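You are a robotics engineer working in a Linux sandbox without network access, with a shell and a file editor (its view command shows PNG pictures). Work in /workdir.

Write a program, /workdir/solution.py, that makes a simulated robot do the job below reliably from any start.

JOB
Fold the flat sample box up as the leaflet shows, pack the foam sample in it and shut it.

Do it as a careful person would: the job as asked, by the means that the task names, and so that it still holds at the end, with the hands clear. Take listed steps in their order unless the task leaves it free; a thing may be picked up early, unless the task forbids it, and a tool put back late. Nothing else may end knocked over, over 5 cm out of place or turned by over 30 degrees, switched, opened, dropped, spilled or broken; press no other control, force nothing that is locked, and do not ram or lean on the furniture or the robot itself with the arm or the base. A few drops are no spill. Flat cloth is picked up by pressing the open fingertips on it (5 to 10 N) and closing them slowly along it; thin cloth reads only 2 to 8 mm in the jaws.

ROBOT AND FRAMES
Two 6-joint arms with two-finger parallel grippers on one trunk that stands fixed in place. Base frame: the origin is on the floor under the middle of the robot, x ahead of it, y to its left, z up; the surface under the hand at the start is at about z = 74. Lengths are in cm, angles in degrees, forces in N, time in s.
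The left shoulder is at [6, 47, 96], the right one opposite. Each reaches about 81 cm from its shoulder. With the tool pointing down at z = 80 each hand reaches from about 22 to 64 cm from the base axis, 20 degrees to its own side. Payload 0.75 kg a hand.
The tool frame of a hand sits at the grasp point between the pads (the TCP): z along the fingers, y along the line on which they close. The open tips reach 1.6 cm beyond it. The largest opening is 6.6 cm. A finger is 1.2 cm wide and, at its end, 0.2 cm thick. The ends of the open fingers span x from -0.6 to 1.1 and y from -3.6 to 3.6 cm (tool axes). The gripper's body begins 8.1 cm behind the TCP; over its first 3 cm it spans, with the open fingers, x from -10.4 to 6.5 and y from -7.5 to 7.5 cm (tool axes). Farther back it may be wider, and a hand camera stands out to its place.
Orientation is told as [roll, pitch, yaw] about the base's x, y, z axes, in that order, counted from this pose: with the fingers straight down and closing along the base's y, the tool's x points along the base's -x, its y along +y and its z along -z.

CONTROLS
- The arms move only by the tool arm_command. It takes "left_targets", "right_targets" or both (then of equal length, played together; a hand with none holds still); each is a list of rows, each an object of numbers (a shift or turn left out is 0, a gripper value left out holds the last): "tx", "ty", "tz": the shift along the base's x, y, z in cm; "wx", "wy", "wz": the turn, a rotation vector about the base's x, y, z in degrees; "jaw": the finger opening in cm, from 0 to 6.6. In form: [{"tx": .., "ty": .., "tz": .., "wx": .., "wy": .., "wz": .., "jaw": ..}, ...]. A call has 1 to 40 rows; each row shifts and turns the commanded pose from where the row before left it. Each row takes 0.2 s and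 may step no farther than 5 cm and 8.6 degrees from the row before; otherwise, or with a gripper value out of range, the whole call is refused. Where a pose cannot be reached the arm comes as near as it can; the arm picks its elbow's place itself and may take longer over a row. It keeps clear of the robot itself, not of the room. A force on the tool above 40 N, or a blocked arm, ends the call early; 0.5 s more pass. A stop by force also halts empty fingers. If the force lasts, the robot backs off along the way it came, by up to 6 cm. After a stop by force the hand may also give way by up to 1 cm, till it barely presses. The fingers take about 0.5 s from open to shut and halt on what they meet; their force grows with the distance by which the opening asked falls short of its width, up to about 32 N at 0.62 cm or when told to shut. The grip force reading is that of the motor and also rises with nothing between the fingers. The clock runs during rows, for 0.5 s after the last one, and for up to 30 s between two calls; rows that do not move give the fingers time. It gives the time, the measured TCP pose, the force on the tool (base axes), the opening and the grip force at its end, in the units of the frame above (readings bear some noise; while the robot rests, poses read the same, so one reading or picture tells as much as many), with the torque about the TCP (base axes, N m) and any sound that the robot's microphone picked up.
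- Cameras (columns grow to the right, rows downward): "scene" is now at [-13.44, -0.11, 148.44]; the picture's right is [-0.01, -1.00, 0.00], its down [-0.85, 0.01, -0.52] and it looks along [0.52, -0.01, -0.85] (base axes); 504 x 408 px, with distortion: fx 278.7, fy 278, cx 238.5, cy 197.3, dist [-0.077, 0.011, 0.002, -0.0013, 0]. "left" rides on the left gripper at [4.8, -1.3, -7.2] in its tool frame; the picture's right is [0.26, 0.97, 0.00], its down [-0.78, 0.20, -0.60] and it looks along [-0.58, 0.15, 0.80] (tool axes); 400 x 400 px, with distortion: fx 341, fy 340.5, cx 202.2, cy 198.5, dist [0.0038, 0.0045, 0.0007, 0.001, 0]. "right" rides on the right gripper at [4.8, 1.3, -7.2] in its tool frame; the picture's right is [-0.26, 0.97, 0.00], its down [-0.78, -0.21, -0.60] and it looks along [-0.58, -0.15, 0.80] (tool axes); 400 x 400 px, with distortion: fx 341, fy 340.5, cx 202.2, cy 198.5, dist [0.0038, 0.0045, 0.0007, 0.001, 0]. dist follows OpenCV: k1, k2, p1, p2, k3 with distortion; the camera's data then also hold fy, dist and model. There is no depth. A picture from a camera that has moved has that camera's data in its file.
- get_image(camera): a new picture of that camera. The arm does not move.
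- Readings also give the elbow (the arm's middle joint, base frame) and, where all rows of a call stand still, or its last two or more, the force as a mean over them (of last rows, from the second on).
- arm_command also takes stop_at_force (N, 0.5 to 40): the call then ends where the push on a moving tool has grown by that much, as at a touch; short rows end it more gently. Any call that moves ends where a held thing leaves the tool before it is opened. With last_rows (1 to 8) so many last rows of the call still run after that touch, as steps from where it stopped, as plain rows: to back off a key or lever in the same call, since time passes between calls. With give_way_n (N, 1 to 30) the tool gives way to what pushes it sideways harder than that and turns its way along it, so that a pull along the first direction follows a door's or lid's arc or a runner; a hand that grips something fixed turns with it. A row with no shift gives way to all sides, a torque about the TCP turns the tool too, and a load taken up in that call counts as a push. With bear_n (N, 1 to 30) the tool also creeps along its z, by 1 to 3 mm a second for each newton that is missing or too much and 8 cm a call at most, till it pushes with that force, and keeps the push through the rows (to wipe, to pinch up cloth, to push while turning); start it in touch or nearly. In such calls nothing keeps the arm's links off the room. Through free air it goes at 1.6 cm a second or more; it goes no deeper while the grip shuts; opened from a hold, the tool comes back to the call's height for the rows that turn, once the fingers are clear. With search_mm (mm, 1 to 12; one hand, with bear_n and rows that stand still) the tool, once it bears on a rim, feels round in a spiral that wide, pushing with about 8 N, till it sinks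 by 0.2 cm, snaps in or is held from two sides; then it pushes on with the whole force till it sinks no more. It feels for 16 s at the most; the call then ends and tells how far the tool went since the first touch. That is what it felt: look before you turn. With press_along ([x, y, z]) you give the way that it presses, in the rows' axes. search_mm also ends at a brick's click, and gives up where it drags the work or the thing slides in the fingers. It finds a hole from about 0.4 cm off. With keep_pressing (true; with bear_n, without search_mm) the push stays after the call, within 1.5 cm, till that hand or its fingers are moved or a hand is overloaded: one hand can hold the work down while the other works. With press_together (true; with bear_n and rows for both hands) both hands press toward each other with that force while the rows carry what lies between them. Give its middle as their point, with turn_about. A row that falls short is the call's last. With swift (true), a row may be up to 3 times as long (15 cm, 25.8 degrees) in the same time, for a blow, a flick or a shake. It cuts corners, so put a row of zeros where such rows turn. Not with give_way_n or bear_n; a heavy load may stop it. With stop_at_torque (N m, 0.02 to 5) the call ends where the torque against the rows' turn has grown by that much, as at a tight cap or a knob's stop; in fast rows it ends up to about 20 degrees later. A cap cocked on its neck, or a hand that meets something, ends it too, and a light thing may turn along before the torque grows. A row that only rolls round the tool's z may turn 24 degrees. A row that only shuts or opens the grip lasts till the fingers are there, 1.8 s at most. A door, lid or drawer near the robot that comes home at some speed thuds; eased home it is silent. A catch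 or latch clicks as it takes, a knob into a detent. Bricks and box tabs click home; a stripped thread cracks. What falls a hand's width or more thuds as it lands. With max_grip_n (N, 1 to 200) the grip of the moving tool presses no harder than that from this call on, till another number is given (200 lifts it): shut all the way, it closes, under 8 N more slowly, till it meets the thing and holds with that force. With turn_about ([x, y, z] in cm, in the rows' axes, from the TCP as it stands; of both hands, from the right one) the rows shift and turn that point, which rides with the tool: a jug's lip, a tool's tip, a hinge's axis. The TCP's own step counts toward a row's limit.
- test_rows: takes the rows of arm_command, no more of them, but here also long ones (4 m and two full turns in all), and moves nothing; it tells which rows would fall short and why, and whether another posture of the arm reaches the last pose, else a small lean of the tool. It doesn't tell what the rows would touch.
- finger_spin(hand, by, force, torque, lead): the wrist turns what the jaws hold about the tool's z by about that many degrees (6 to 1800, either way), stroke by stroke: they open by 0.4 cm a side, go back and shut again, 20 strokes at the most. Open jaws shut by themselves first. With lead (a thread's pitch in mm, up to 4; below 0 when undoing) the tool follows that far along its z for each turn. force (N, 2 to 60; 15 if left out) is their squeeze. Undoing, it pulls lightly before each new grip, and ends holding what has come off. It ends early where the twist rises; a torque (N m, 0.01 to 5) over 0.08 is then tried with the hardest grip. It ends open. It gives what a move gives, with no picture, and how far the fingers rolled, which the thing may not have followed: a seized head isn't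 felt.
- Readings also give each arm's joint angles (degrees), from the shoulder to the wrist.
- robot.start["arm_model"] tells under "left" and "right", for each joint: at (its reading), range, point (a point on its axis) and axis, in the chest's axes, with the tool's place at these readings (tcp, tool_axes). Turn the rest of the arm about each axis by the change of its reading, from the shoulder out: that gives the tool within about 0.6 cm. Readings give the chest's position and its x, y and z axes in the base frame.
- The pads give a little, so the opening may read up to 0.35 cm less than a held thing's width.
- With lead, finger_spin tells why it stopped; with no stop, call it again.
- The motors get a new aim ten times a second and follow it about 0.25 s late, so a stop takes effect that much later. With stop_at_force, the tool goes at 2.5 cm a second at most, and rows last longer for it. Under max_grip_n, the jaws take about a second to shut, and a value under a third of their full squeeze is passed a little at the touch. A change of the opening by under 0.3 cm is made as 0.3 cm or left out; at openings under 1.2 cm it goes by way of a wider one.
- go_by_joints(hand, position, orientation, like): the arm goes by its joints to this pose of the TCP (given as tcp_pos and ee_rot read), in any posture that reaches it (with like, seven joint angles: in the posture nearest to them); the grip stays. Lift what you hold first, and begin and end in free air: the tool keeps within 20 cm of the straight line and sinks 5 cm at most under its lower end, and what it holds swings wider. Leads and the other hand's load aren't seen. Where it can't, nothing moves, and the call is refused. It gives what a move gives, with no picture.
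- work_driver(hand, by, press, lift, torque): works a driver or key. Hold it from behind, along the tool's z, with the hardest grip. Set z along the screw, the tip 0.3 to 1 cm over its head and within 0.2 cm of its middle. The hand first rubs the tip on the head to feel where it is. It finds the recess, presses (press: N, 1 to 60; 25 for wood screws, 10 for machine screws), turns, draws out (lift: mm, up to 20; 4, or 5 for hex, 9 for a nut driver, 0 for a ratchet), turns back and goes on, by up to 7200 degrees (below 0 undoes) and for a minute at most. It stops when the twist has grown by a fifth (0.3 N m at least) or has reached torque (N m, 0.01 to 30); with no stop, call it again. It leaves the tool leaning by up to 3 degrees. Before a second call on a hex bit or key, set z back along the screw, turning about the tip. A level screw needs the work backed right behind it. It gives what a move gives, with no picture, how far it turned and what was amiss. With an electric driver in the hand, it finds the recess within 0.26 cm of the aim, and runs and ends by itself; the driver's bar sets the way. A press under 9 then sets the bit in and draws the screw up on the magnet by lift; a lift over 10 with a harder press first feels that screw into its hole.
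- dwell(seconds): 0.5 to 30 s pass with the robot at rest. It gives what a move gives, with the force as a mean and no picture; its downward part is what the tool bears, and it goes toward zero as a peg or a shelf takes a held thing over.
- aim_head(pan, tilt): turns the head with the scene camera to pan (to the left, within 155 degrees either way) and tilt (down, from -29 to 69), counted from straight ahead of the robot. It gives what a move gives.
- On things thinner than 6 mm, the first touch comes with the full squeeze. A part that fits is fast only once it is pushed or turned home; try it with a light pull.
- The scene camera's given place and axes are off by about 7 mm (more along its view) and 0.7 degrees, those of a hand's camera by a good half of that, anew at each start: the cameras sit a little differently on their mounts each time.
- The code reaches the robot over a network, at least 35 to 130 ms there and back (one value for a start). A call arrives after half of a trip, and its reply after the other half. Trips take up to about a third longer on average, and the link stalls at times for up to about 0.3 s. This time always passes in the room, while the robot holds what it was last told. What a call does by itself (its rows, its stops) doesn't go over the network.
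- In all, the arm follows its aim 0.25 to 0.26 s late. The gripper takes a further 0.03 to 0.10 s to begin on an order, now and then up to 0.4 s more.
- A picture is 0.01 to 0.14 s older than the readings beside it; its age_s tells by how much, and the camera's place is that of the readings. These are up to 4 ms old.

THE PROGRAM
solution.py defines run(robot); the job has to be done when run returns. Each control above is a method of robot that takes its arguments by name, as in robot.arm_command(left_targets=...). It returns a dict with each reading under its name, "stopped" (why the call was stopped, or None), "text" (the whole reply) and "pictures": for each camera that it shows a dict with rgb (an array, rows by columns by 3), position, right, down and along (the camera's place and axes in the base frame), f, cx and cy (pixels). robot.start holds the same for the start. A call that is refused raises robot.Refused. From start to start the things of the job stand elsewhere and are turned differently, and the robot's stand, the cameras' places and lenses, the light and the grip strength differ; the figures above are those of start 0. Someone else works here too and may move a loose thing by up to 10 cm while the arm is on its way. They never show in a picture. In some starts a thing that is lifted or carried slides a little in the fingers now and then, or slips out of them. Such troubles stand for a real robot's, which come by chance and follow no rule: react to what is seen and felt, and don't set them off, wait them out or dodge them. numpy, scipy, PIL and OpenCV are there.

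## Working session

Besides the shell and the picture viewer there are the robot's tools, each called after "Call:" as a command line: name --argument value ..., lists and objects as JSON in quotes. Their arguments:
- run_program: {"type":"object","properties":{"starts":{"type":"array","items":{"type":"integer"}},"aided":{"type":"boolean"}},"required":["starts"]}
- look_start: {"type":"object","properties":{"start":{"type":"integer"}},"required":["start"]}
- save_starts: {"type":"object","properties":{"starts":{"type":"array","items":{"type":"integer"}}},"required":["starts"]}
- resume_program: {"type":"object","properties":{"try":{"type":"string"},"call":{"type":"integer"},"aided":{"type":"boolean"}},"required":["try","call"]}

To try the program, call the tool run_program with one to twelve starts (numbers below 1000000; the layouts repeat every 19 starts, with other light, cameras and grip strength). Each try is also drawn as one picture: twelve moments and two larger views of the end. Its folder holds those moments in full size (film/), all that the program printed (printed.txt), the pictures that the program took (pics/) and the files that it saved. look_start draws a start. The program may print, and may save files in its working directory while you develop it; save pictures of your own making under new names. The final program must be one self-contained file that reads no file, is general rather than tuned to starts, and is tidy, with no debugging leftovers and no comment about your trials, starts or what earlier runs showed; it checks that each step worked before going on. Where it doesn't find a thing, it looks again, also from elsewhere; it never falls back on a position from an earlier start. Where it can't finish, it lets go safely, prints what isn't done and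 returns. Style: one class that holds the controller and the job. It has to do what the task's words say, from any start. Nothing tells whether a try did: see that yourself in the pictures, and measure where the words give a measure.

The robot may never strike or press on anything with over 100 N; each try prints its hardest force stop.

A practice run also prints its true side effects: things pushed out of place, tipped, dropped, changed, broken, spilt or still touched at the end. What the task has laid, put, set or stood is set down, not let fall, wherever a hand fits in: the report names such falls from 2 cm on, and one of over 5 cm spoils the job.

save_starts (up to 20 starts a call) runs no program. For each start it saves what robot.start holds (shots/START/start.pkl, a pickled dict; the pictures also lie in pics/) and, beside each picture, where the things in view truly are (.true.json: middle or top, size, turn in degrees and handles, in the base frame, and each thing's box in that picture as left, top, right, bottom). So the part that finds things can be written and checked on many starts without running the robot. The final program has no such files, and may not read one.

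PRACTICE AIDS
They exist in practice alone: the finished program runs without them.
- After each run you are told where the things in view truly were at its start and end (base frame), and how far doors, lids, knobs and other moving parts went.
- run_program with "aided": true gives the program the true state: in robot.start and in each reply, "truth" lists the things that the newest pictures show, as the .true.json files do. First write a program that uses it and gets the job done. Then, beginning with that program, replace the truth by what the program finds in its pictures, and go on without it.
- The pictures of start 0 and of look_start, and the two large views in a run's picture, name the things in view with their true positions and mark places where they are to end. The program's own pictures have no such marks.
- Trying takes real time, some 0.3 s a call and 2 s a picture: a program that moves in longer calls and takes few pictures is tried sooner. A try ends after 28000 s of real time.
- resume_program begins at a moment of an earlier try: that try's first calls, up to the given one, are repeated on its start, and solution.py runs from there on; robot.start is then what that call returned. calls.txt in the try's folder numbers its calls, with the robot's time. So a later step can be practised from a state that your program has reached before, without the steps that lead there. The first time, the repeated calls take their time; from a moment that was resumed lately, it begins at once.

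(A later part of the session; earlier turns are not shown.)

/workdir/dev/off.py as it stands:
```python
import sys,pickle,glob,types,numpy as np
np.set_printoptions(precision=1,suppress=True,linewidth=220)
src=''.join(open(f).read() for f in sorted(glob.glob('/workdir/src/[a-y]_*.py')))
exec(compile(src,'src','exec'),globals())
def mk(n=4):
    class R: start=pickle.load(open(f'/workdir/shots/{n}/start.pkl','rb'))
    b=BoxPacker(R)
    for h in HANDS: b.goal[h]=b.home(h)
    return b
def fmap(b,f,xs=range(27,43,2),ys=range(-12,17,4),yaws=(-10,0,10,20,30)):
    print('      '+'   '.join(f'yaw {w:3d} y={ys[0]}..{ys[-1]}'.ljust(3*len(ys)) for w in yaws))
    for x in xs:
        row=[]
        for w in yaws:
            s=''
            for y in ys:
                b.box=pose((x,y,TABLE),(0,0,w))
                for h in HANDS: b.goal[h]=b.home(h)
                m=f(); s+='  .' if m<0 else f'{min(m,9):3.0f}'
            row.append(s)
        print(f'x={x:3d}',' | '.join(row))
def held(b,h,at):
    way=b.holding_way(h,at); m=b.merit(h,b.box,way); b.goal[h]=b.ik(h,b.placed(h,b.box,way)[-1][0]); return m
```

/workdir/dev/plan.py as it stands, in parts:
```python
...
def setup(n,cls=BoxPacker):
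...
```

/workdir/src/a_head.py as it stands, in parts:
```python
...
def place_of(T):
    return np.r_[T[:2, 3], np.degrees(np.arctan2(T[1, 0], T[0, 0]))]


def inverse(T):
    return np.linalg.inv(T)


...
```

```bash
cd /workdir; cat dev/harness.py dev/plan.py dev/y1.py dev/an.py mk.sh o.sh; cat /tmp/p2.py /tmp/p3.py
```

```text
import pickle, time, traceback
np.set_printoptions(precision=1,suppress=True,linewidth=200)
STEPS=['get_ready','raise_sides','fold_ears','fold_front','prepare_lid','pack_foam','shut_lid']
STOP=None
class Halt(Exception): pass
def short(k): return ''.join(w[0] for w in k.split()) if ' ' in k else k
class Tap:
    def __init__(s,r,own): s.r=r; s.own=own; s.start=r.start; s.Refused=r.Refused
    def __getattr__(s,n):
        def f(**k):
            o=getattr(s.r,n)(**k); s.own.got(o,n); return o
        return f
class Dev(BoxPacker):
    def __init__(s,robot):
        s.n=0; s.T={}; s.log=[]; s.out=open('out.txt','w'); s.clock=0; s.txt=open('texts.txt','w'); s.fresh=set(); s.stage=0; s.tries={}; s.trace=[]
        s.got(robot.start,'start'); s.n=0
        super().__init__(Tap(robot,s))
        if RESUME:
            s.__dict__.update(pickle.load(open(RESUME,'rb'))); s.tries={}
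    def got(s,o,n):
        print(s.n+1,n,o.get('text','').split('truth')[0][:1500],file=s.txt,flush=True)
        s.n+=1; s.clock=o.get('clock',s.clock)
        for t in o.get('truth',[]): s.T[t['name'].replace('flat sample box ','')]=t
        s.fresh={t['name'].replace('flat sample box ','') for t in o.get('truth',[])}
        if o.get('stopped'): s.p(f' #{s.n} STOPPED',o['stopped'][:150])
        for l in re.findall('heard: (.*)',o.get('text','')): s.p(f' #{s.n} heard',l)
    def p(s,*a): print(*a,file=s.out,flush=True)
    def note(s,reading,moved=None,went=0):
        super().note(reading,moved,went)
        if moved and s.box is not None:
            import inspect
            s.trace.append(s.line_for('<'.join([f.function+':'+str(f.lineno) for f in inspect.stack(0)[1:9] if f.function not in('play','move','go','f','run','main')][:2]),moved))
    def snap(s,c):
        v=super().snap(c)
        s.log.append(dict(view={k:x for k,x in v.items() if k not in('cues','grey','blue')},n=s.n,eye=s.camera(v),truth=(s.true_box(),s.true_fold(),s.true_foam()) if s.T else None,box=s.box,fold=dict(s.fold),foam=s.foam,fresh=s.fresh,mount=s.mount[c].copy(),q=dict(s.q),offset=dict(s.offset)))
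        return v
    def mark(s,name):
        d={k:v for k,v in s.__dict__.items() if k not in('robot','out','log','txt','trace')}
        d['sightings']=[({k:x for k,x in v.items() if k not in('cues','grey','blue','rgb')},*r) for v,*r in s.sightings]
        pickle.dump(d,open(f'ck_{name}.pkl','wb')); s.p(f'== {name} call {s.n} t={s.clock:.0f} cpu={time.process_time():.0f}')
    TN={'front':'front wall','top':'wall top','inner':'inner wall','back':'back wall','lid':'lid','flap':'lid flap'}
    for e,f in (('far','right'),('near','left')):
        TN.update({f'{e} side':f'{f} side',f'{e} front ear':f'{f} front ear',f'{e} back ear':f'{f} back ear',f'{e} wing':f'{f} lid wing'})
    def true_fold(s): return {n:float(s.T[s.TN[n]]['now']) if n in s.TN and s.TN[n] in s.T else 0.0 for n in NAMES}
    def true_foam(s):
        f=s.T.get('foam sample'); return f and level((*f['centre'][:2],f['yaw']))
    def true_box(s):
        ref={'front wall':(0,-9.05),'back wall':(0,8.85),'left side':(-9.62,-.115),'right side':(9.62,-.115)}
        k=[n for n in ref if n in s.T and n in s.fresh]
        if len(k)<2: return None
        A=np.array([ref[n] for n in k])@[1,1j]; P=np.array([s.T[n]['pivot'][:2] for n in k])@[1,1j]
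        z=((P-P.mean())*np.conj(A-A.mean())).sum(); z/=abs(z); c=P.mean()-z*A.mean()
        return pose((c.real,c.imag,TABLE),(0,0,np.degrees(np.angle(z))))
    def line_for(s,tag,*hands):
        b=s.true_box(); t=s.T.get('flat sample box',{})
        return ' '.join(map(str,[f'#{s.n} {tag}',*[f"{h[0]}:{carry(inverse(s.box)@s.tool(h),TIP)} miss{s.miss(h)} j{s.reading[h+'_opening']}" for h in hands],
            '' if b is None else place_of(b),*(['tilt',t.get('tilt')] if t.get('tilt') else []),
            ' '.join(f"{short(k)}={v:.0f}" for k,v in s.true_fold().items() if abs(v)>.7)]))
    def brief(s,tag,*hands): s.p(s.line_for(tag,*hands))
    def track(s,views,free):
        r=super().track(views,free); l=s.log[-len(views)]; tr=l['truth']; l['fit']=(s.box,dict(s.fold)); l['free']=free
        s.p(f' #{s.n} look {r[0]}/{r[1]}',place_of(s.box),*([f'err{place_of(s.box)-place_of(tr[0])}'] if tr and tr[0] is not None else []),
            *[f'{short(k)}={s.fold[k]:.0f}'+(f'({tr[1][k]:.0f})' if tr else '') for k in NAMES if k in free or tr and abs(tr[1][k]-s.fold[k])>8])
        return r
    def take_stock(s,*a,**k):
        super().take_stock(*a,**k); t=s.true_foam()
        if s.foam is None or t is not None and np.linalg.norm((s.foam-t)[:2,3])>1: s.p('  foam',None if s.foam is None else place_of(s.foam),'true',None if t is None else place_of(t))
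    def calibrate(s):
        f=super().calibrate(); s.cal=f.cost; return f
    def let_go(s):
        s.p('  LET GO',*traceback.format_exc().strip().split('\n')[-1:]); super().let_go()
    def arrange(s,*a,**k):
        t=time.process_time(); r=super().arrange(*a,**k); s.p(' arranged',r,f'{time.process_time()-t:.0f}s'); return r
    def drag(s,place,*a,**k): s.p(' drag to',place); return super().drag(place,*a,**k)
    def carry_foam(s,targets,*a,**k):
        s.p(' carry foam',place_of(s.foam),'to',place_of(targets[0]) if targets else None); return super().carry_foam(targets,*a,**k)
def wrap(i,name):
    def f(s):
        if i<s.stage: return
        if name==STOP: s.mark(name); raise Halt
        s.stage=i; k=s.tries[name]=s.tries.get(name,0)+1
        s.mark(name+('' if k==1 else str(k))); getattr(BoxPacker,name)(s)
        if i==0: s.p(' sightings',[sum(x[0]['name']==h for x in s.sightings) for h in HANDS],f'cost {s.cal:.0f}',*s.offset.values(),'table',place_of(s.table),'leaflet',s.leaflet is not None and place_of(s.leaflet))
        s.stage=i+1
    setattr(Dev,name,f)
for i,name in enumerate(STEPS): wrap(i,name)
def main(d): d.run()
def run(robot):
    d=Dev(robot)
    try: main(d)
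    except Halt: pass
    except Exception: d.p(traceback.format_exc()); print('EXC')
    finally:
        pickle.dump(d.log,open('log.pkl','wb')); open('trace.txt','w').write('\n'.join(d.trace)); d.p('end',d.n,d.clock,f'cpu={time.process_time():.0f}')
        if d.T: d.brief('final')
exec(open('/workdir/dev/pics.py').read())
import time
TB=[(44.5,8,0),(53,18,2),(47.5,16,0),(43,14,0),(53.5,4.5,0),(45,27,-1),(43.5,22,0),(46.5,25,3),(43,24.5,42.5),(50.5,12.5,-1),(48.5,25.5,0),(55.5,24.5,-1)]
def setup(n,cls=BoxPacker):
    class R: start=pickle.load(open(f'/workdir/shots/{n}/start.pkl','rb'))
    b=cls(R)
    for h in HANDS: b.goal[h]=b.home(h)
    b.box,L,b.foam=truths(n)
    v=b.develop(dict(R.start['pictures']['scene'],name='scene'))
    t,l=b.find_table(v)
    b.table=level(TB[n]) if n<12 else t
    b.leaflet=L if L is not None else (l if l is not None else b.table@level((8,5,0))@pose((0,0,-TABLE)))
    return b
class Sim(BoxPacker):
    """No robot: motions only check their ways."""
    notes=None
    def say(s,*a): print('   ',*a)
    def play(s,h,steps,**o):
        q=np.array([p for p,_ in steps]); lw=s.leeway(h,q); rm=min(s.room(h,p,j) for p,j in steps)
        if lw<1 or rm<0.5:
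            import inspect
            s.say('!!',h,f'leeway {lw:.0f} room {rm:.1f}',[f.function+':'+str(f.lineno) for f in inspect.stack(0)[1:6] if f.function not in('move','go')])
        s.goal[h],s.jaw[h]=steps[-1]; s.q[h]=s.goal[h]; s.rows=getattr(s,'rows',0)+len(steps)
        s.reading=dict(s.reading); s.reading[h+'_opening']=4 if o.get('max_grip_n')==4 else .6
    def dwell(s,t): pass
    def look(s,free=None,hand=None):
        if hand: s.fold[list(free)[0]]=18
        for k in free or {}:
            if 'wing' in k and s.fold[k]>50: s.fold[k]=90
    def take_stock(s,free=None): pass
    def snap(s,c): return None
    def foam_stayed(s): return True
    def fit_foam(s,v,f): return f
    def drag(s,place,*a,**k):
        super().drag(place,*a,**k); s.say('drag to',place,'got',place_of(s.box))
    def carry_foam(s,t,*a,**k):
        f=s.foam; super().carry_foam(t,*a,**k); s.say('foam',place_of(f),'->',place_of(s.foam))
    def arrange(s,o,*a,**k):
        t=time.process_time(); r=super().arrange(o,*a,**k)
        s.say('arranged',r,place_of(s.box),f'rate {s.rate(place_of(s.box),o[r],s.edge_points(np.eye(4),s.fold)[0][::3]):.1f} {time.process_time()-t:.0f}s'); return r
    def let_go(s):
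        import traceback; s.say(traceback.format_exc()[-500:]); raise SystemExit
if __name__=='__main__':
  for n in map(int,sys.argv[1:]):
    b=setup(n,Sim); print(n,place_of(b.box),'table',place_of(b.table),'leaflet',place_of(b.leaflet),'foam',place_of(b.foam),flush=True)
    try:
        for st in (b.raise_sides,b.fold_ears,b.fold_front,b.prepare_lid,b.pack_foam,b.shut_lid): st()
        print('    rows',b.rows)
    except Stuck as e:
        import traceback; print('    STUCK',st.__name__,e,[f'{f.name}:{f.lineno}' for f in traceback.extract_tb(e.__traceback__)])
import json
def main(d):
    d.get_ready(); d.take_stock()
    rng=np.random.default_rng(int(abs(d.box[0,3])*1000)); res=[]
    here,shape=place_of(d.box),d.edge_points(np.eye(4),d.fold)[0][::3]
    opts={}
    for name,h,along,spot in itertools.product(SIDES,HANDS,(4.5,0),(5,12)):
        way=d.prying_way(name,SIGN[h]*along)[:5]
        t=[(OTHER[h],d.holding_way(OTHER[h],(0,-SIGN[h]*spot)),[way])]
        r=d.rate(here,t,shape)
        if r>1.5 and d.foam_gap(d.foam,d.zone(here,t))>-.5 and r>opts.get((name,h),(0,))[0]: opts[name,h]=(r,SIGN[h]*along,t)
    d.p({k:v[0] for k,v in opts.items()})
    for (name,h),(r,along,t) in opts.items():
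        d.hold(*t[0]); d.approach(h,t[0][2][0]); d.look(); G=d.box@inverse(d.true_box()); L=5.16
        for k in range(130//len(opts)):
            d.box=G@d.true_box(); F=d.crease(name,along+rng.uniform(-1,1))
            c=dict(tilt=rng.choice([0,4,9]),bite=rng.choice([.5,.8,1.1,1.5]),mode=rng.choice(['forced','nat.4','nat.8']),step=rng.choice([.1,.25,.8]),unload=rng.choice([0,1]),yaw=rng.choice([0,0,25]))
            def W(u,z): 
                T,j=d.chisel(0,0,c['tilt']); return (F@pose((u,0,z),(0,0,c['yaw']))@T,j)
            def at(): 
                T=inverse(d.box@F)@d.tool(h); s=-1 if d.flip[h] else 1
                return carry(T,TIP+(0,s*3.3,0))[::2]+(0,.08)
            try:
                d.go(h,[W(L+.8,.9),W(L+.8,.4)])
                a0=d.true_fold()[name]
                if a0>1.6:
                    d.go(h,[W(L+.8,1.5),W(L-1,1.5),W(L-1,-.4)]); d.dwell(1); d.go(h,[W(L-1,1),W(L+.8,1),W(L+.8,.4)]); a0=d.true_fold()[name]
                d.pressing[h]=.4
                if c['mode']=='forced':
                    d.go(h,[W(L+.8,-.08),W(L-c['bite'],-.08)],.5); z=-.08
                else:
                    d.go(h,[W(L+.8,-.08)],.5); z=at()[1]-.08-float(c['mode'][3:]); del d.pressing[h]; d.pressing[h]=0
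                    d.go(h,[W(L+.8,z),W(L-c['bite'],z)],.4)
                p1=at(); f1=d.reading[h+'_force']; d.pressing[h]=0
                if c['unload']:
                    d.go(h,[W(L-c['bite'],p1[1]-.08-.15)],.4)
                p2=at(); a2=d.true_fold()[name]
                d.go(h,[W(L-c['bite']-.05,p1[1]-.08+.9)],c['step']); p3=at(); a3=d.true_fold()[name]
                d.go(h,[W(L+.8,.9)]); del d.pressing[h]
            except Stuck as e:
                d.pressing.pop(h,None); res.append(dict(c,name=name,h=h,stuck=1)); d.go(h,[W(L+.8,1.5)]); continue
            res.append(dict(c,name=name,h=h,flip=d.flip[h],a0=a0,p1=list(p1),p2=list(p2),p3=list(p3),a2=a2,a3=a3,f1=f1,shift=list(place_of(inverse(d.box)@G@d.true_box()))))
            json.dump(res,open('res.json','w'),default=float)
        d.go(h,t[0][2][0][:1]); d.lift_off(OTHER[h]); d.go_home(h,OTHER[h]); d.look()
import json,glob,sys,numpy as np
R=[]
for f in sorted(sum([glob.glob(f'/workdir/runs/{a}*/res.json') for a in sys.argv[1:]],[])):
    R+=[dict(r,cfg=f.split('/')[-2][4:]+' '+r['name'][:4]+r['h'][0]+str(r.get('flip'))) for r in json.load(open(f)) if not r.get('stuck')]
for r in R: r['ok']=r['a3']>4; r['gap']=r['a0']>.5; r['x1']=round((r['p1'][0]-5.16)*5)/5; r['x2']=round((r['p2'][0]-5.16)*5)/5
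print(len(R),np.mean([r['ok'] for r in R]))
for k in [k for k in R[0] if k not in('name','h','a0','p1','p2','p3','a2','a3','f1','shift','ok','flip')]:
    print(k,' | '.join(f"{v}: {sum(r['ok'] for r in R if r[k]==v)}/{sum(r[k]==v for r in R)}" for v in sorted({r[k] for r in R})))
#!/bin/bash
# mk.sh [checkpoint path under runs, without .pkl] [experiment]
cd /workdir
if [ -n "$1" ] && [ "$1" != "-" ]; then R="'$(ls /workdir/runs/$1.pkl)'"; else R=None; fi
(cat src/[a-y]_*.py; echo "RESUME=$R"; cat dev/harness.py; if [ -n "$2" ]; then cat dev/$2.py; fi) > solution.py
python3 -m py_compile solution.py
#!/bin/bash
# o.sh [run number]
n=${1:-$(ls /workdir/runs | tail -1 | cut -c1-3)}
for r in /workdir/runs/$n*; do echo "--- $r"; cat $r/out.txt | sed 's/  */ /g; s/\[ /[/g; s/ \]/]/g; s/\. / /g; s/\.\]/]/g'; done; date +%H:%M
__name__='x'
exec(open('/workdir/dev/plan.py').read())
def why(b,h,way,box,other=False):
    b.merit(h,way,box,other=other); q=b.joints(h,way,box); c,r=b.balls(h,q,max(j for _,j in way)); x,z=c[...,0],c[...,2]
    o=dict(lee=b.leeway(h,q)/3,plat=(np.hypot(np.maximum(x-17,0),np.maximum(z-83.5,0))-r).min(),tab=(z-TABLE-r)[:,8:].min(),leaf=(b.leaflet_gap(c)-r).min())
    if other is not False:
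        t,s=b.balls(OTHER[h],other,OPEN); o['oth']=(np.linalg.norm(c[:,:,None]-t[:,None],axis=-1)-r[:,None]-s).min()
    return q,' '.join(f'{k}={v:.1f}' for k,v in o.items() if v<4)
def expl(b,tasks,place):
    for h,way,then in tasks:
        b.merit(h,way,level(place),then,other=False); q=b.joints(h,way,level(place))
        print('   ',h,why(b,h,way,level(place))[1],'|',' | '.join(why(b,OTHER[h],w,level(place),q[-1])[1] for w in then))
def best(b,tasks):
    shape=b.edge_points(np.eye(4),b.fold)[0][::3]
    P=sorted(((b.rate(np.array(p,float),tasks,shape),p) for p in itertools.product(range(28,42,2),range(-12,22,4),range(-24,37,8))),reverse=True)
    print('  ',[(round(r,1),p) for r,p in P[:3]],'n>=2:',sum(r>=2 for r,p in P)); expl(b,tasks,P[0][1])
for n in map(int,sys.argv[1:]):
    b=setup(n); print(n,place_of(b.leaflet))
    b.fold.update({'far side':86,'near side':86})
    for pair in ('back','front'):
        t=b.ear_tasks(pair); print(pair); best(b,t)
    b.fold.update({k:88 for k in NAMES if 'ear' in k}); print('front'); best(b,b.front_tasks())
    b.fold.update(front=90,top=90,inner=90); (h,w,then),=b.lid_tasks()
    print('lid all'); best(b,[(h,w,then)])
    for k,t in zip(('raise','far','near','flap'),then): print(k); best(b,[(h,w,[t])])
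exec(open('/tmp/p2.py').read().split('for n in map')[0])
def fm(b,tasks,xs=range(30,43,2),ys=range(-8,17,4),yaws=(-10,0,10,20,30,40)):
    shape=b.edge_points(np.eye(4),b.fold)[0][::3]
    for x in xs: print(f'x={x}',' | '.join(''.join('  .' if (r:=b.rate(np.array((x,y,w),float),tasks,shape))<.5 else f'{r:3.0f}' for y in ys) for w in yaws))
if __name__=='x' and len(sys.argv)>1:
    b=setup(4); b.leaflet=None; b.on_table=lambda p:np.full(np.shape(p)[:-1],9.)
    b.fold.update({'far side':86,'near side':86})
    print('yaws -10..40, y -8..16')
    for name,h,spot in (('far front ear','right',(0,3)),('far front ear','left',(-3,3)),('near front ear','right',(0,3))):
        print(name,h); fm(b,[(OTHER[h],b.holding_way(OTHER[h],spot),[b.rolling_way(name,[0],3.5,-3)+b.rolling_way(name,range(0,161,32))])])
    b.fold.update({k:88 for k in NAMES if 'ear' in k}); print('front'); fm(b,b.front_tasks())
    b.fold.update(front=90,top=90,inner=90,back=36,lid=32)
    for name in WINGS:
        print(name); fm(b,[('right',b.pinching_way('right','front',0),[b.rolling_way(name,[0],3.5,-7)+b.rolling_way(name,range(0,171,34))])])
```

View /workdir/start0/pics/000_scene.png

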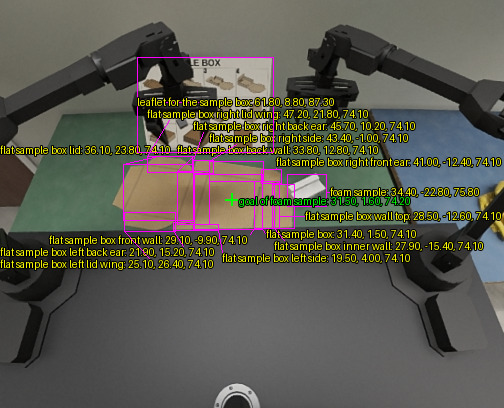

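```bash
cd /workdir; python3 dev/an.py 064; cat dev/pics.py; python3 - <<'E'
__name__='x'
import sys; sys.argv=['a']
exec(open('/workdir/dev/plan.py').read())
for n in range(19):
    b=setup(n); print(n,place_of(b.box),'table',place_of(b.table),'leaflet',place_of(b.leaflet),'foam',place_of(b.foam), 'in box', place_of(inverse(b.box)@b.foam))
E
```

```text
152 0.5328947368421053
tilt 0.0: 13/45 | 4.0: 34/55 | 9.0: 34/52
bite 0.5: 20/38 | 0.8: 22/38 | 1.1: 18/40 | 1.5: 21/36
mode forced: 29/59 | nat.4: 23/53 | nat.8: 29/40
step 0.1: 23/38 | 0.25: 20/50 | 0.8: 38/64
unload 0.0: 36/66 | 1.0: 45/86
yaw 0.0: 51/97 | 25.0: 30/55
cfg start13 far l0: 52/65 | start18 nearl0: 15/62 | start4 far l1: 14/25
gap False: 31/86 | True: 50/66
x1 -1.4: 0/2 | -1.2: 0/2 | -1.0: 0/4 | -0.8: 0/3 | -0.6: 0/6 | -0.4: 0/7 | -0.2: 17/30 | 0.0: 26/44 | 0.2: 24/32 | 0.4: 5/8 | 0.6: 5/7 | 0.8: 3/5 | 1.0: 1/2
x2 -1.6: 0/1 | -1.4: 0/5 | -1.2: 0/2 | -1.0: 0/6 | -0.8: 0/4 | -0.6: 1/7 | -0.4: 5/14 | -0.2: 24/37 | 0.0: 25/43 | 0.2: 21/25 | 0.4: 2/2 | 0.6: 2/4 | 0.8: 1/2
exec(open('/workdir/dev/off.py').read())
import json,os
from PIL import Image
def allviews(cams=('scene',)):
    out=[]
    for n in list(range(19))+list(range(100,140)):
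        b=mk(n)
        for c in cams:
            v=dict(b.robot.start['pictures'][c],name=c)
            if c in HANDS: v['q']=b.q[c].copy(); v['jaw']=OPEN
            T={}
            for cc in ('scene','left','right'):
                T.update({t['name'].replace('flat sample box ',''):t for t in json.load(open(f'/workdir/shots/{n}/pics/000_{cc}.true.json'))['things']})
            out.append((n,b,v,T))
    return out
def homeviews():
    out=[]
    for f in sorted(glob.glob('/workdir/runs/060*/log.pkl')):
        l=pickle.load(open(f,'rb'))[0]; n=int(f[-10:-8]); b=mk(n%19)
        T={t['name'].replace('flat sample box ',''):t for cc in ('scene','left','right') for t in json.load(open(f'/workdir/shots/{n%19}/pics/000_{cc}.true.json'))['things']}
        out.append((n,b,l['view'],T))
    return out
def tbox(T): t=T['flat sample box']; return pose((*t['centre'][:2],TABLE),(0,0,t['yaw']))
def show(ims,n=4,f='/tmp/a.png'):
    H=max(i.shape[0] for i in ims); W=max(i.shape[1] for i in ims)
    ims=[np.pad(i if i.ndim==3 else np.dstack([i]*3),((0,H-i.shape[0]),(0,W-i.shape[1]),(0,0))) for i in ims]
    ims+= [ims[0]*0]*(-len(ims)%n)
    Image.fromarray(np.vstack([np.hstack(ims[i:i+n]) for i in range(0,len(ims),n)]).astype(np.uint8)).save(f)
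LAY={}
for f in glob.glob('/workdir/shots/*/pics/*.true.json'):
    LAY.setdefault(int(f.split('/')[3])%19,{}).update({t['name']:t for t in json.load(open(f))['things']})
for f in glob.glob('/workdir/runs/060*/log.pkl'):
    LAY[int(f[-10:-8])%19].update(pickle.load(open(f,'rb'))[0]['T'])
def truths(n):
    T=LAY[n%19]; L=T.get('leaflet for the sample box'); f=T['foam sample']
    return tbox(T), L and level((*L['centre'][:2],L['yaw']+90))@pose((-9.65,0,0)), level((*f['centre'][:2],f['yaw']))
pl=lambda T:np.r_[T[:2,3],turn_of(T)[2]] if T is not None else np.full(3,np.nan)
def dpl(A,B):
    d=pl(A)-pl(B); d[2]=(d[2]+180)%360-180; return d
def draw(b,im,v,eye,P,c,k=1):
    P=np.concatenate([np.linspace(a,b,20) for a,b in zip(P,np.roll(P,-1,0))])
    for p in b.project(v,eye,P):
        if np.isfinite(p).all(): cv2.circle(im,tuple(np.int32(p)),k,c,-1)
def overlay(b,v,eye,box,fold,k=5,spread=.35,raw=False):
    P=b.edge_points(box,fold)[0]; px=b.project(v,eye,P); w=np.zeros(len(P)); i,_,lk=b.profiles(v,eye,box,fold,(-spread,0,spread)); w[i]=lk.max(1)
    lo=np.maximum(np.nanmin(px,0)-10,0).astype(int); hi=(np.nanmax(px,0)+10).astype(int)
    im=cv2.resize(v['rgb'][lo[1]:hi[1],lo[0]:hi[0]],None,fx=k,fy=k,interpolation=cv2.INTER_CUBIC)
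    if not raw:
      for p,e in zip(px,w):
        if e!=0 and np.isfinite(p).all(): cv2.circle(im,tuple(np.int32((p-lo+.5)*k)),1 if k<5 else 2,(0,0,255) if e>.15 else (255,0,0) if e<-.15 else (255,255,0),-1)
    return im
0 [ 31.4   1.5 -12. ] table [44.5  8.   0. ] leaflet [52.2  9.1 -2. ] foam [ 34.4 -22.8 118. ] in box [  8.  -23.1 130. ]
1 [40.9 18.4 31. ] table [53. 18.  2.] leaflet [61.2 26.7  2. ] foam [ 46. -14. -79.] in box [ -12.3  -30.4 -110. ]
2 [30.5  9.8  8. ] table [47.5 16.   0. ] leaflet [54.1 20.2 -3. ] foam [ 43.5 -16.6 -27. ] in box [  9.2 -28.  -35. ]
3 [32.1  6.4 14. ] table [43. 14.  0.] leaflet [50.2  8.6 -2. ] foam [  33.4  -19.2 -160. ] in box [  -4.9  -25.2 -174. ]
4 [36.2  4.1 10. ] table [53.5  4.5  0. ] leaflet [61.   7.  -2.5] foam [ 36.8 -24.4  47. ] in box [ -4.4 -28.2  37. ]
5 [32.  28.4 -6. ] table [45. 27. -1.] leaflet [51.7 32.  -5. ] foam [ 38.2  -4.1 107. ] in box [  9.6 -31.7 113. ]
6 [27.3 14.5 10. ] table [43.5 22.   0. ] leaflet [50.5 25.1 -4. ] foam [  35.4  -12.2 -176. ] in box [  3.3 -27.7 174. ]
7 [34.3 19.  17. ] table [46.5 25.   3. ] leaflet [55.5 31.7  7. ] foam [  37.7   -7.3 -173. ] in box [ -4.4 -26.1 170. ]
8 [35.4 11.3 61. ] table [43.  24.5 42.5] leaflet [54.3 26.7 46. ] foam [ 56.3  -8.9 170. ] in box [ -7.5 -28.1 109. ]
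9 [35.4 13.5  2. ] table [50.5 12.5 -1. ] leaflet [54.9 18.3  3. ] foam [  39.8  -20.  -135. ] in box [   3.2  -33.6 -137. ]
10 [32.6 22.8 12. ] table [48.5 25.5  0. ] leaflet [57.7 20.3  3. ] foam [39.5 -5.1 98. ] in box [  0.9 -28.7  86. ]
11 [45.9 21.3  2. ] table [55.5 24.5 -1. ] leaflet [65.5 23.5  2. ] foam [  44.    -7.2 -152. ] in box [  -2.9  -28.4 -154. ]
12 [ 29.6  12.5 -10. ] table [42.5 22.  -1. ] leaflet [51.3 12.8  2. ] foam [ 33.2 -11.8 -87. ] in box [  7.8 -23.3 -77. ]
13 [40.2 16.4 -3. ] table [52.5 16.  -1. ] leaflet [60. 11. -3.] foam [ 46.  -15.2  17. ] in box [  7.4 -31.3  20. ]
14 [39.9 11.2  6. ] table [48.5 23.   0.5] leaflet [55.9 31.6 -2. ] foam [  37.8  -12.  -169. ] in box [  -4.5  -22.9 -175. ]
15 [35.2 24.2 -8. ] table [46.  20.5 -1. ] leaflet [55.5 25.   1. ] foam [ 35.6  -9.3 -56. ] in box [  5.1 -33.1 -48. ]
16 [26.9  8.  30. ] table [45.5 14.5  3.5] leaflet [51.  19.9  0. ] foam [ 38.3 -15.2  40. ] in box [ -1.7 -25.8  10. ]
17 [35.8  1.5 15. ] table [49.  12.   0.5] leaflet [55.8 15.8  5. ] foam [  33.1  -18.4 -139. ] in box [  -7.8  -18.5 -154. ]
18 [46.6  9.   2. ] table [48.5 10.5 -4. ] leaflet [63.5  2.   5. ] foam [ 50.  -20.4  99. ] in box [  2.4 -29.5  97. ]
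```

```bash
cd /workdir; grep -n "drag" runs/063*/trace.txt | cut -c1-200 | head -20; grep -A3 "drag to" runs/063*/out.txt | cut -c1-160 | head -50; python3 - <<'E'
import json,glob,numpy as np
R=[]
for f in sorted(glob.glob('/workdir/runs/064*/res.json')):
    R+=[dict(r,cfg=f.split('/')[-2][4:]) for r in json.load(open(f)) if not r.get('stuck')]
R=[r for r in R if r['a0']<=.5 and r['tilt']>0]
for c in sorted({r['cfg'] for r in R}):
  print(c)
  for k in ('tilt','bite','mode','step','unload','yaw'):
    Q=[r for r in R if r['cfg']==c]
    print('  ',k,' | '.join(f"{v}: {sum(r['a3']>4 for r in Q if r[k]==v)}/{sum(r[k]==v for r in Q)}" for v in sorted({r[k] for r in Q})))
E
```

```text
runs/063_start4/trace.txt:78:#124 hold:1088<drag:1215 r:[-0.1  0.1  1.4] miss[ 0.1 -0.1  0. ] j6.61 [35.6  4.6 13.2] 
runs/063_start4/trace.txt:79:#125 hold:1091<drag:1215 r:[0.2 0.2 0.6] miss[-0.1 -0.3 -0.2] j6.61 [35.6  4.6 13.2] 
runs/063_start4/trace.txt:80:#126 hold:1093<drag:1215 r:[0.2 0.3 0.5] miss[-0.2 -0.3 -0.1] j6.57 [35.6  4.6 13.4] 
runs/063_start4/trace.txt:81:#127 drag:1216<drag:1719 r:[2.1 0.7 0.5] miss[ 0.4 -0.6 -0.1] j6.57 [37.1  5.4 14.2] 
runs/063_start4/trace.txt:82:#128 lift_off:1107<drag:1218 r:[0.3 0.1 7.7] miss[-0.3 -0.1 -0.3] j6.61 [37.2  5.4 14.3] 
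runs/063_start4/trace.txt:121:#182 pinch:1099<drag:1215 l:[10.   0.   2.3] miss[ 0. -0. -0.] j3.99 [36.7  5.7 16.6] fs=83
runs/063_start4/trace.txt:122:#183 pinch:1101<drag:1215 l:[10.  -0.1  2.2] miss[-0.   0.1  0.1] j0.08 [36.9  5.6 16.6] fs=89
runs/063_start4/trace.txt:123:#184 drag:1216<drag:1719 l:[13.4 -0.2  2.3] miss[-0.2 -0.1  0. ] j0.08 [40.4  6.1 18.7] fs=90
runs/063_start4/trace.txt:124:#185 lift_off:1107<drag:1218 l:[ 9.9 -0.   9.2] miss[0.1 0.1 0.1] j2.96 [40.4  6.  18.7] fs=83
runs/063_start4/out.txt: drag to [37.4  5.  12.7]
runs/063_start4/out.txt- #123 look 160/3 [35.1  4.5 12.7] err[-0.5 -0.1 -0.6]
runs/063_start4/out.txt- #130 look 207/4 [36.7  5.3 13.5]
runs/063_start4/out.txt- arranged ('far side', 'left', 4.5, 5) 2s
--
runs/063_start4/out.txt: drag to [39.2  5.8 18. ]
runs/063_start4/out.txt- #181 look 259/10 [36.   5.6 15.7] err[-0.7 -0.1 -0.9]
runs/063_start4/out.txt- #187 look 339/6 [39.7  5.9 17.8]
runs/063_start4/out.txt- arranged ('near side', 'left', 0, 12) 2s
start13
   tilt 4.0: 7/10 | 9.0: 4/10
   bite 0.5: 1/3 | 0.8: 2/5 | 1.1: 5/9 | 1.5: 3/3
   mode forced: 5/8 | nat.4: 1/5 | nat.8: 5/7
   step 0.1: 2/4 | 0.25: 3/7 | 0.8: 6/9
   unload 0.0: 5/8 | 1.0: 6/12
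   yaw 0.0: 6/14 | 25.0: 5/6
start18
   tilt 4.0: 3/13 | 9.0: 3/10
   bite 0.5: 2/6 | 0.8: 2/7 | 1.1: 2/5 | 1.5: 0/5
   mode forced: 1/10 | nat.4: 2/10 | nat.8: 3/3
   step 0.1: 2/8 | 0.25: 1/8 | 0.8: 3/7
   unload 0.0: 3/9 | 1.0: 3/14
   yaw 0.0: 4/13 | 25.0: 2/10
start4
   tilt 4.0: 8/11 | 9.0: 6/8
   bite 0.5: 4/7 | 0.8: 5/5 | 1.1: 1/3 | 1.5: 4/4
   mode forced: 8/11 | nat.4: 4/5 | nat.8: 2/3
   step 0.1: 5/6 | 0.25: 3/5 | 0.8: 6/8
   unload 0.0: 4/7 | 1.0: 10/12
   yaw 0.0: 8/13 | 25.0: 6/6
```

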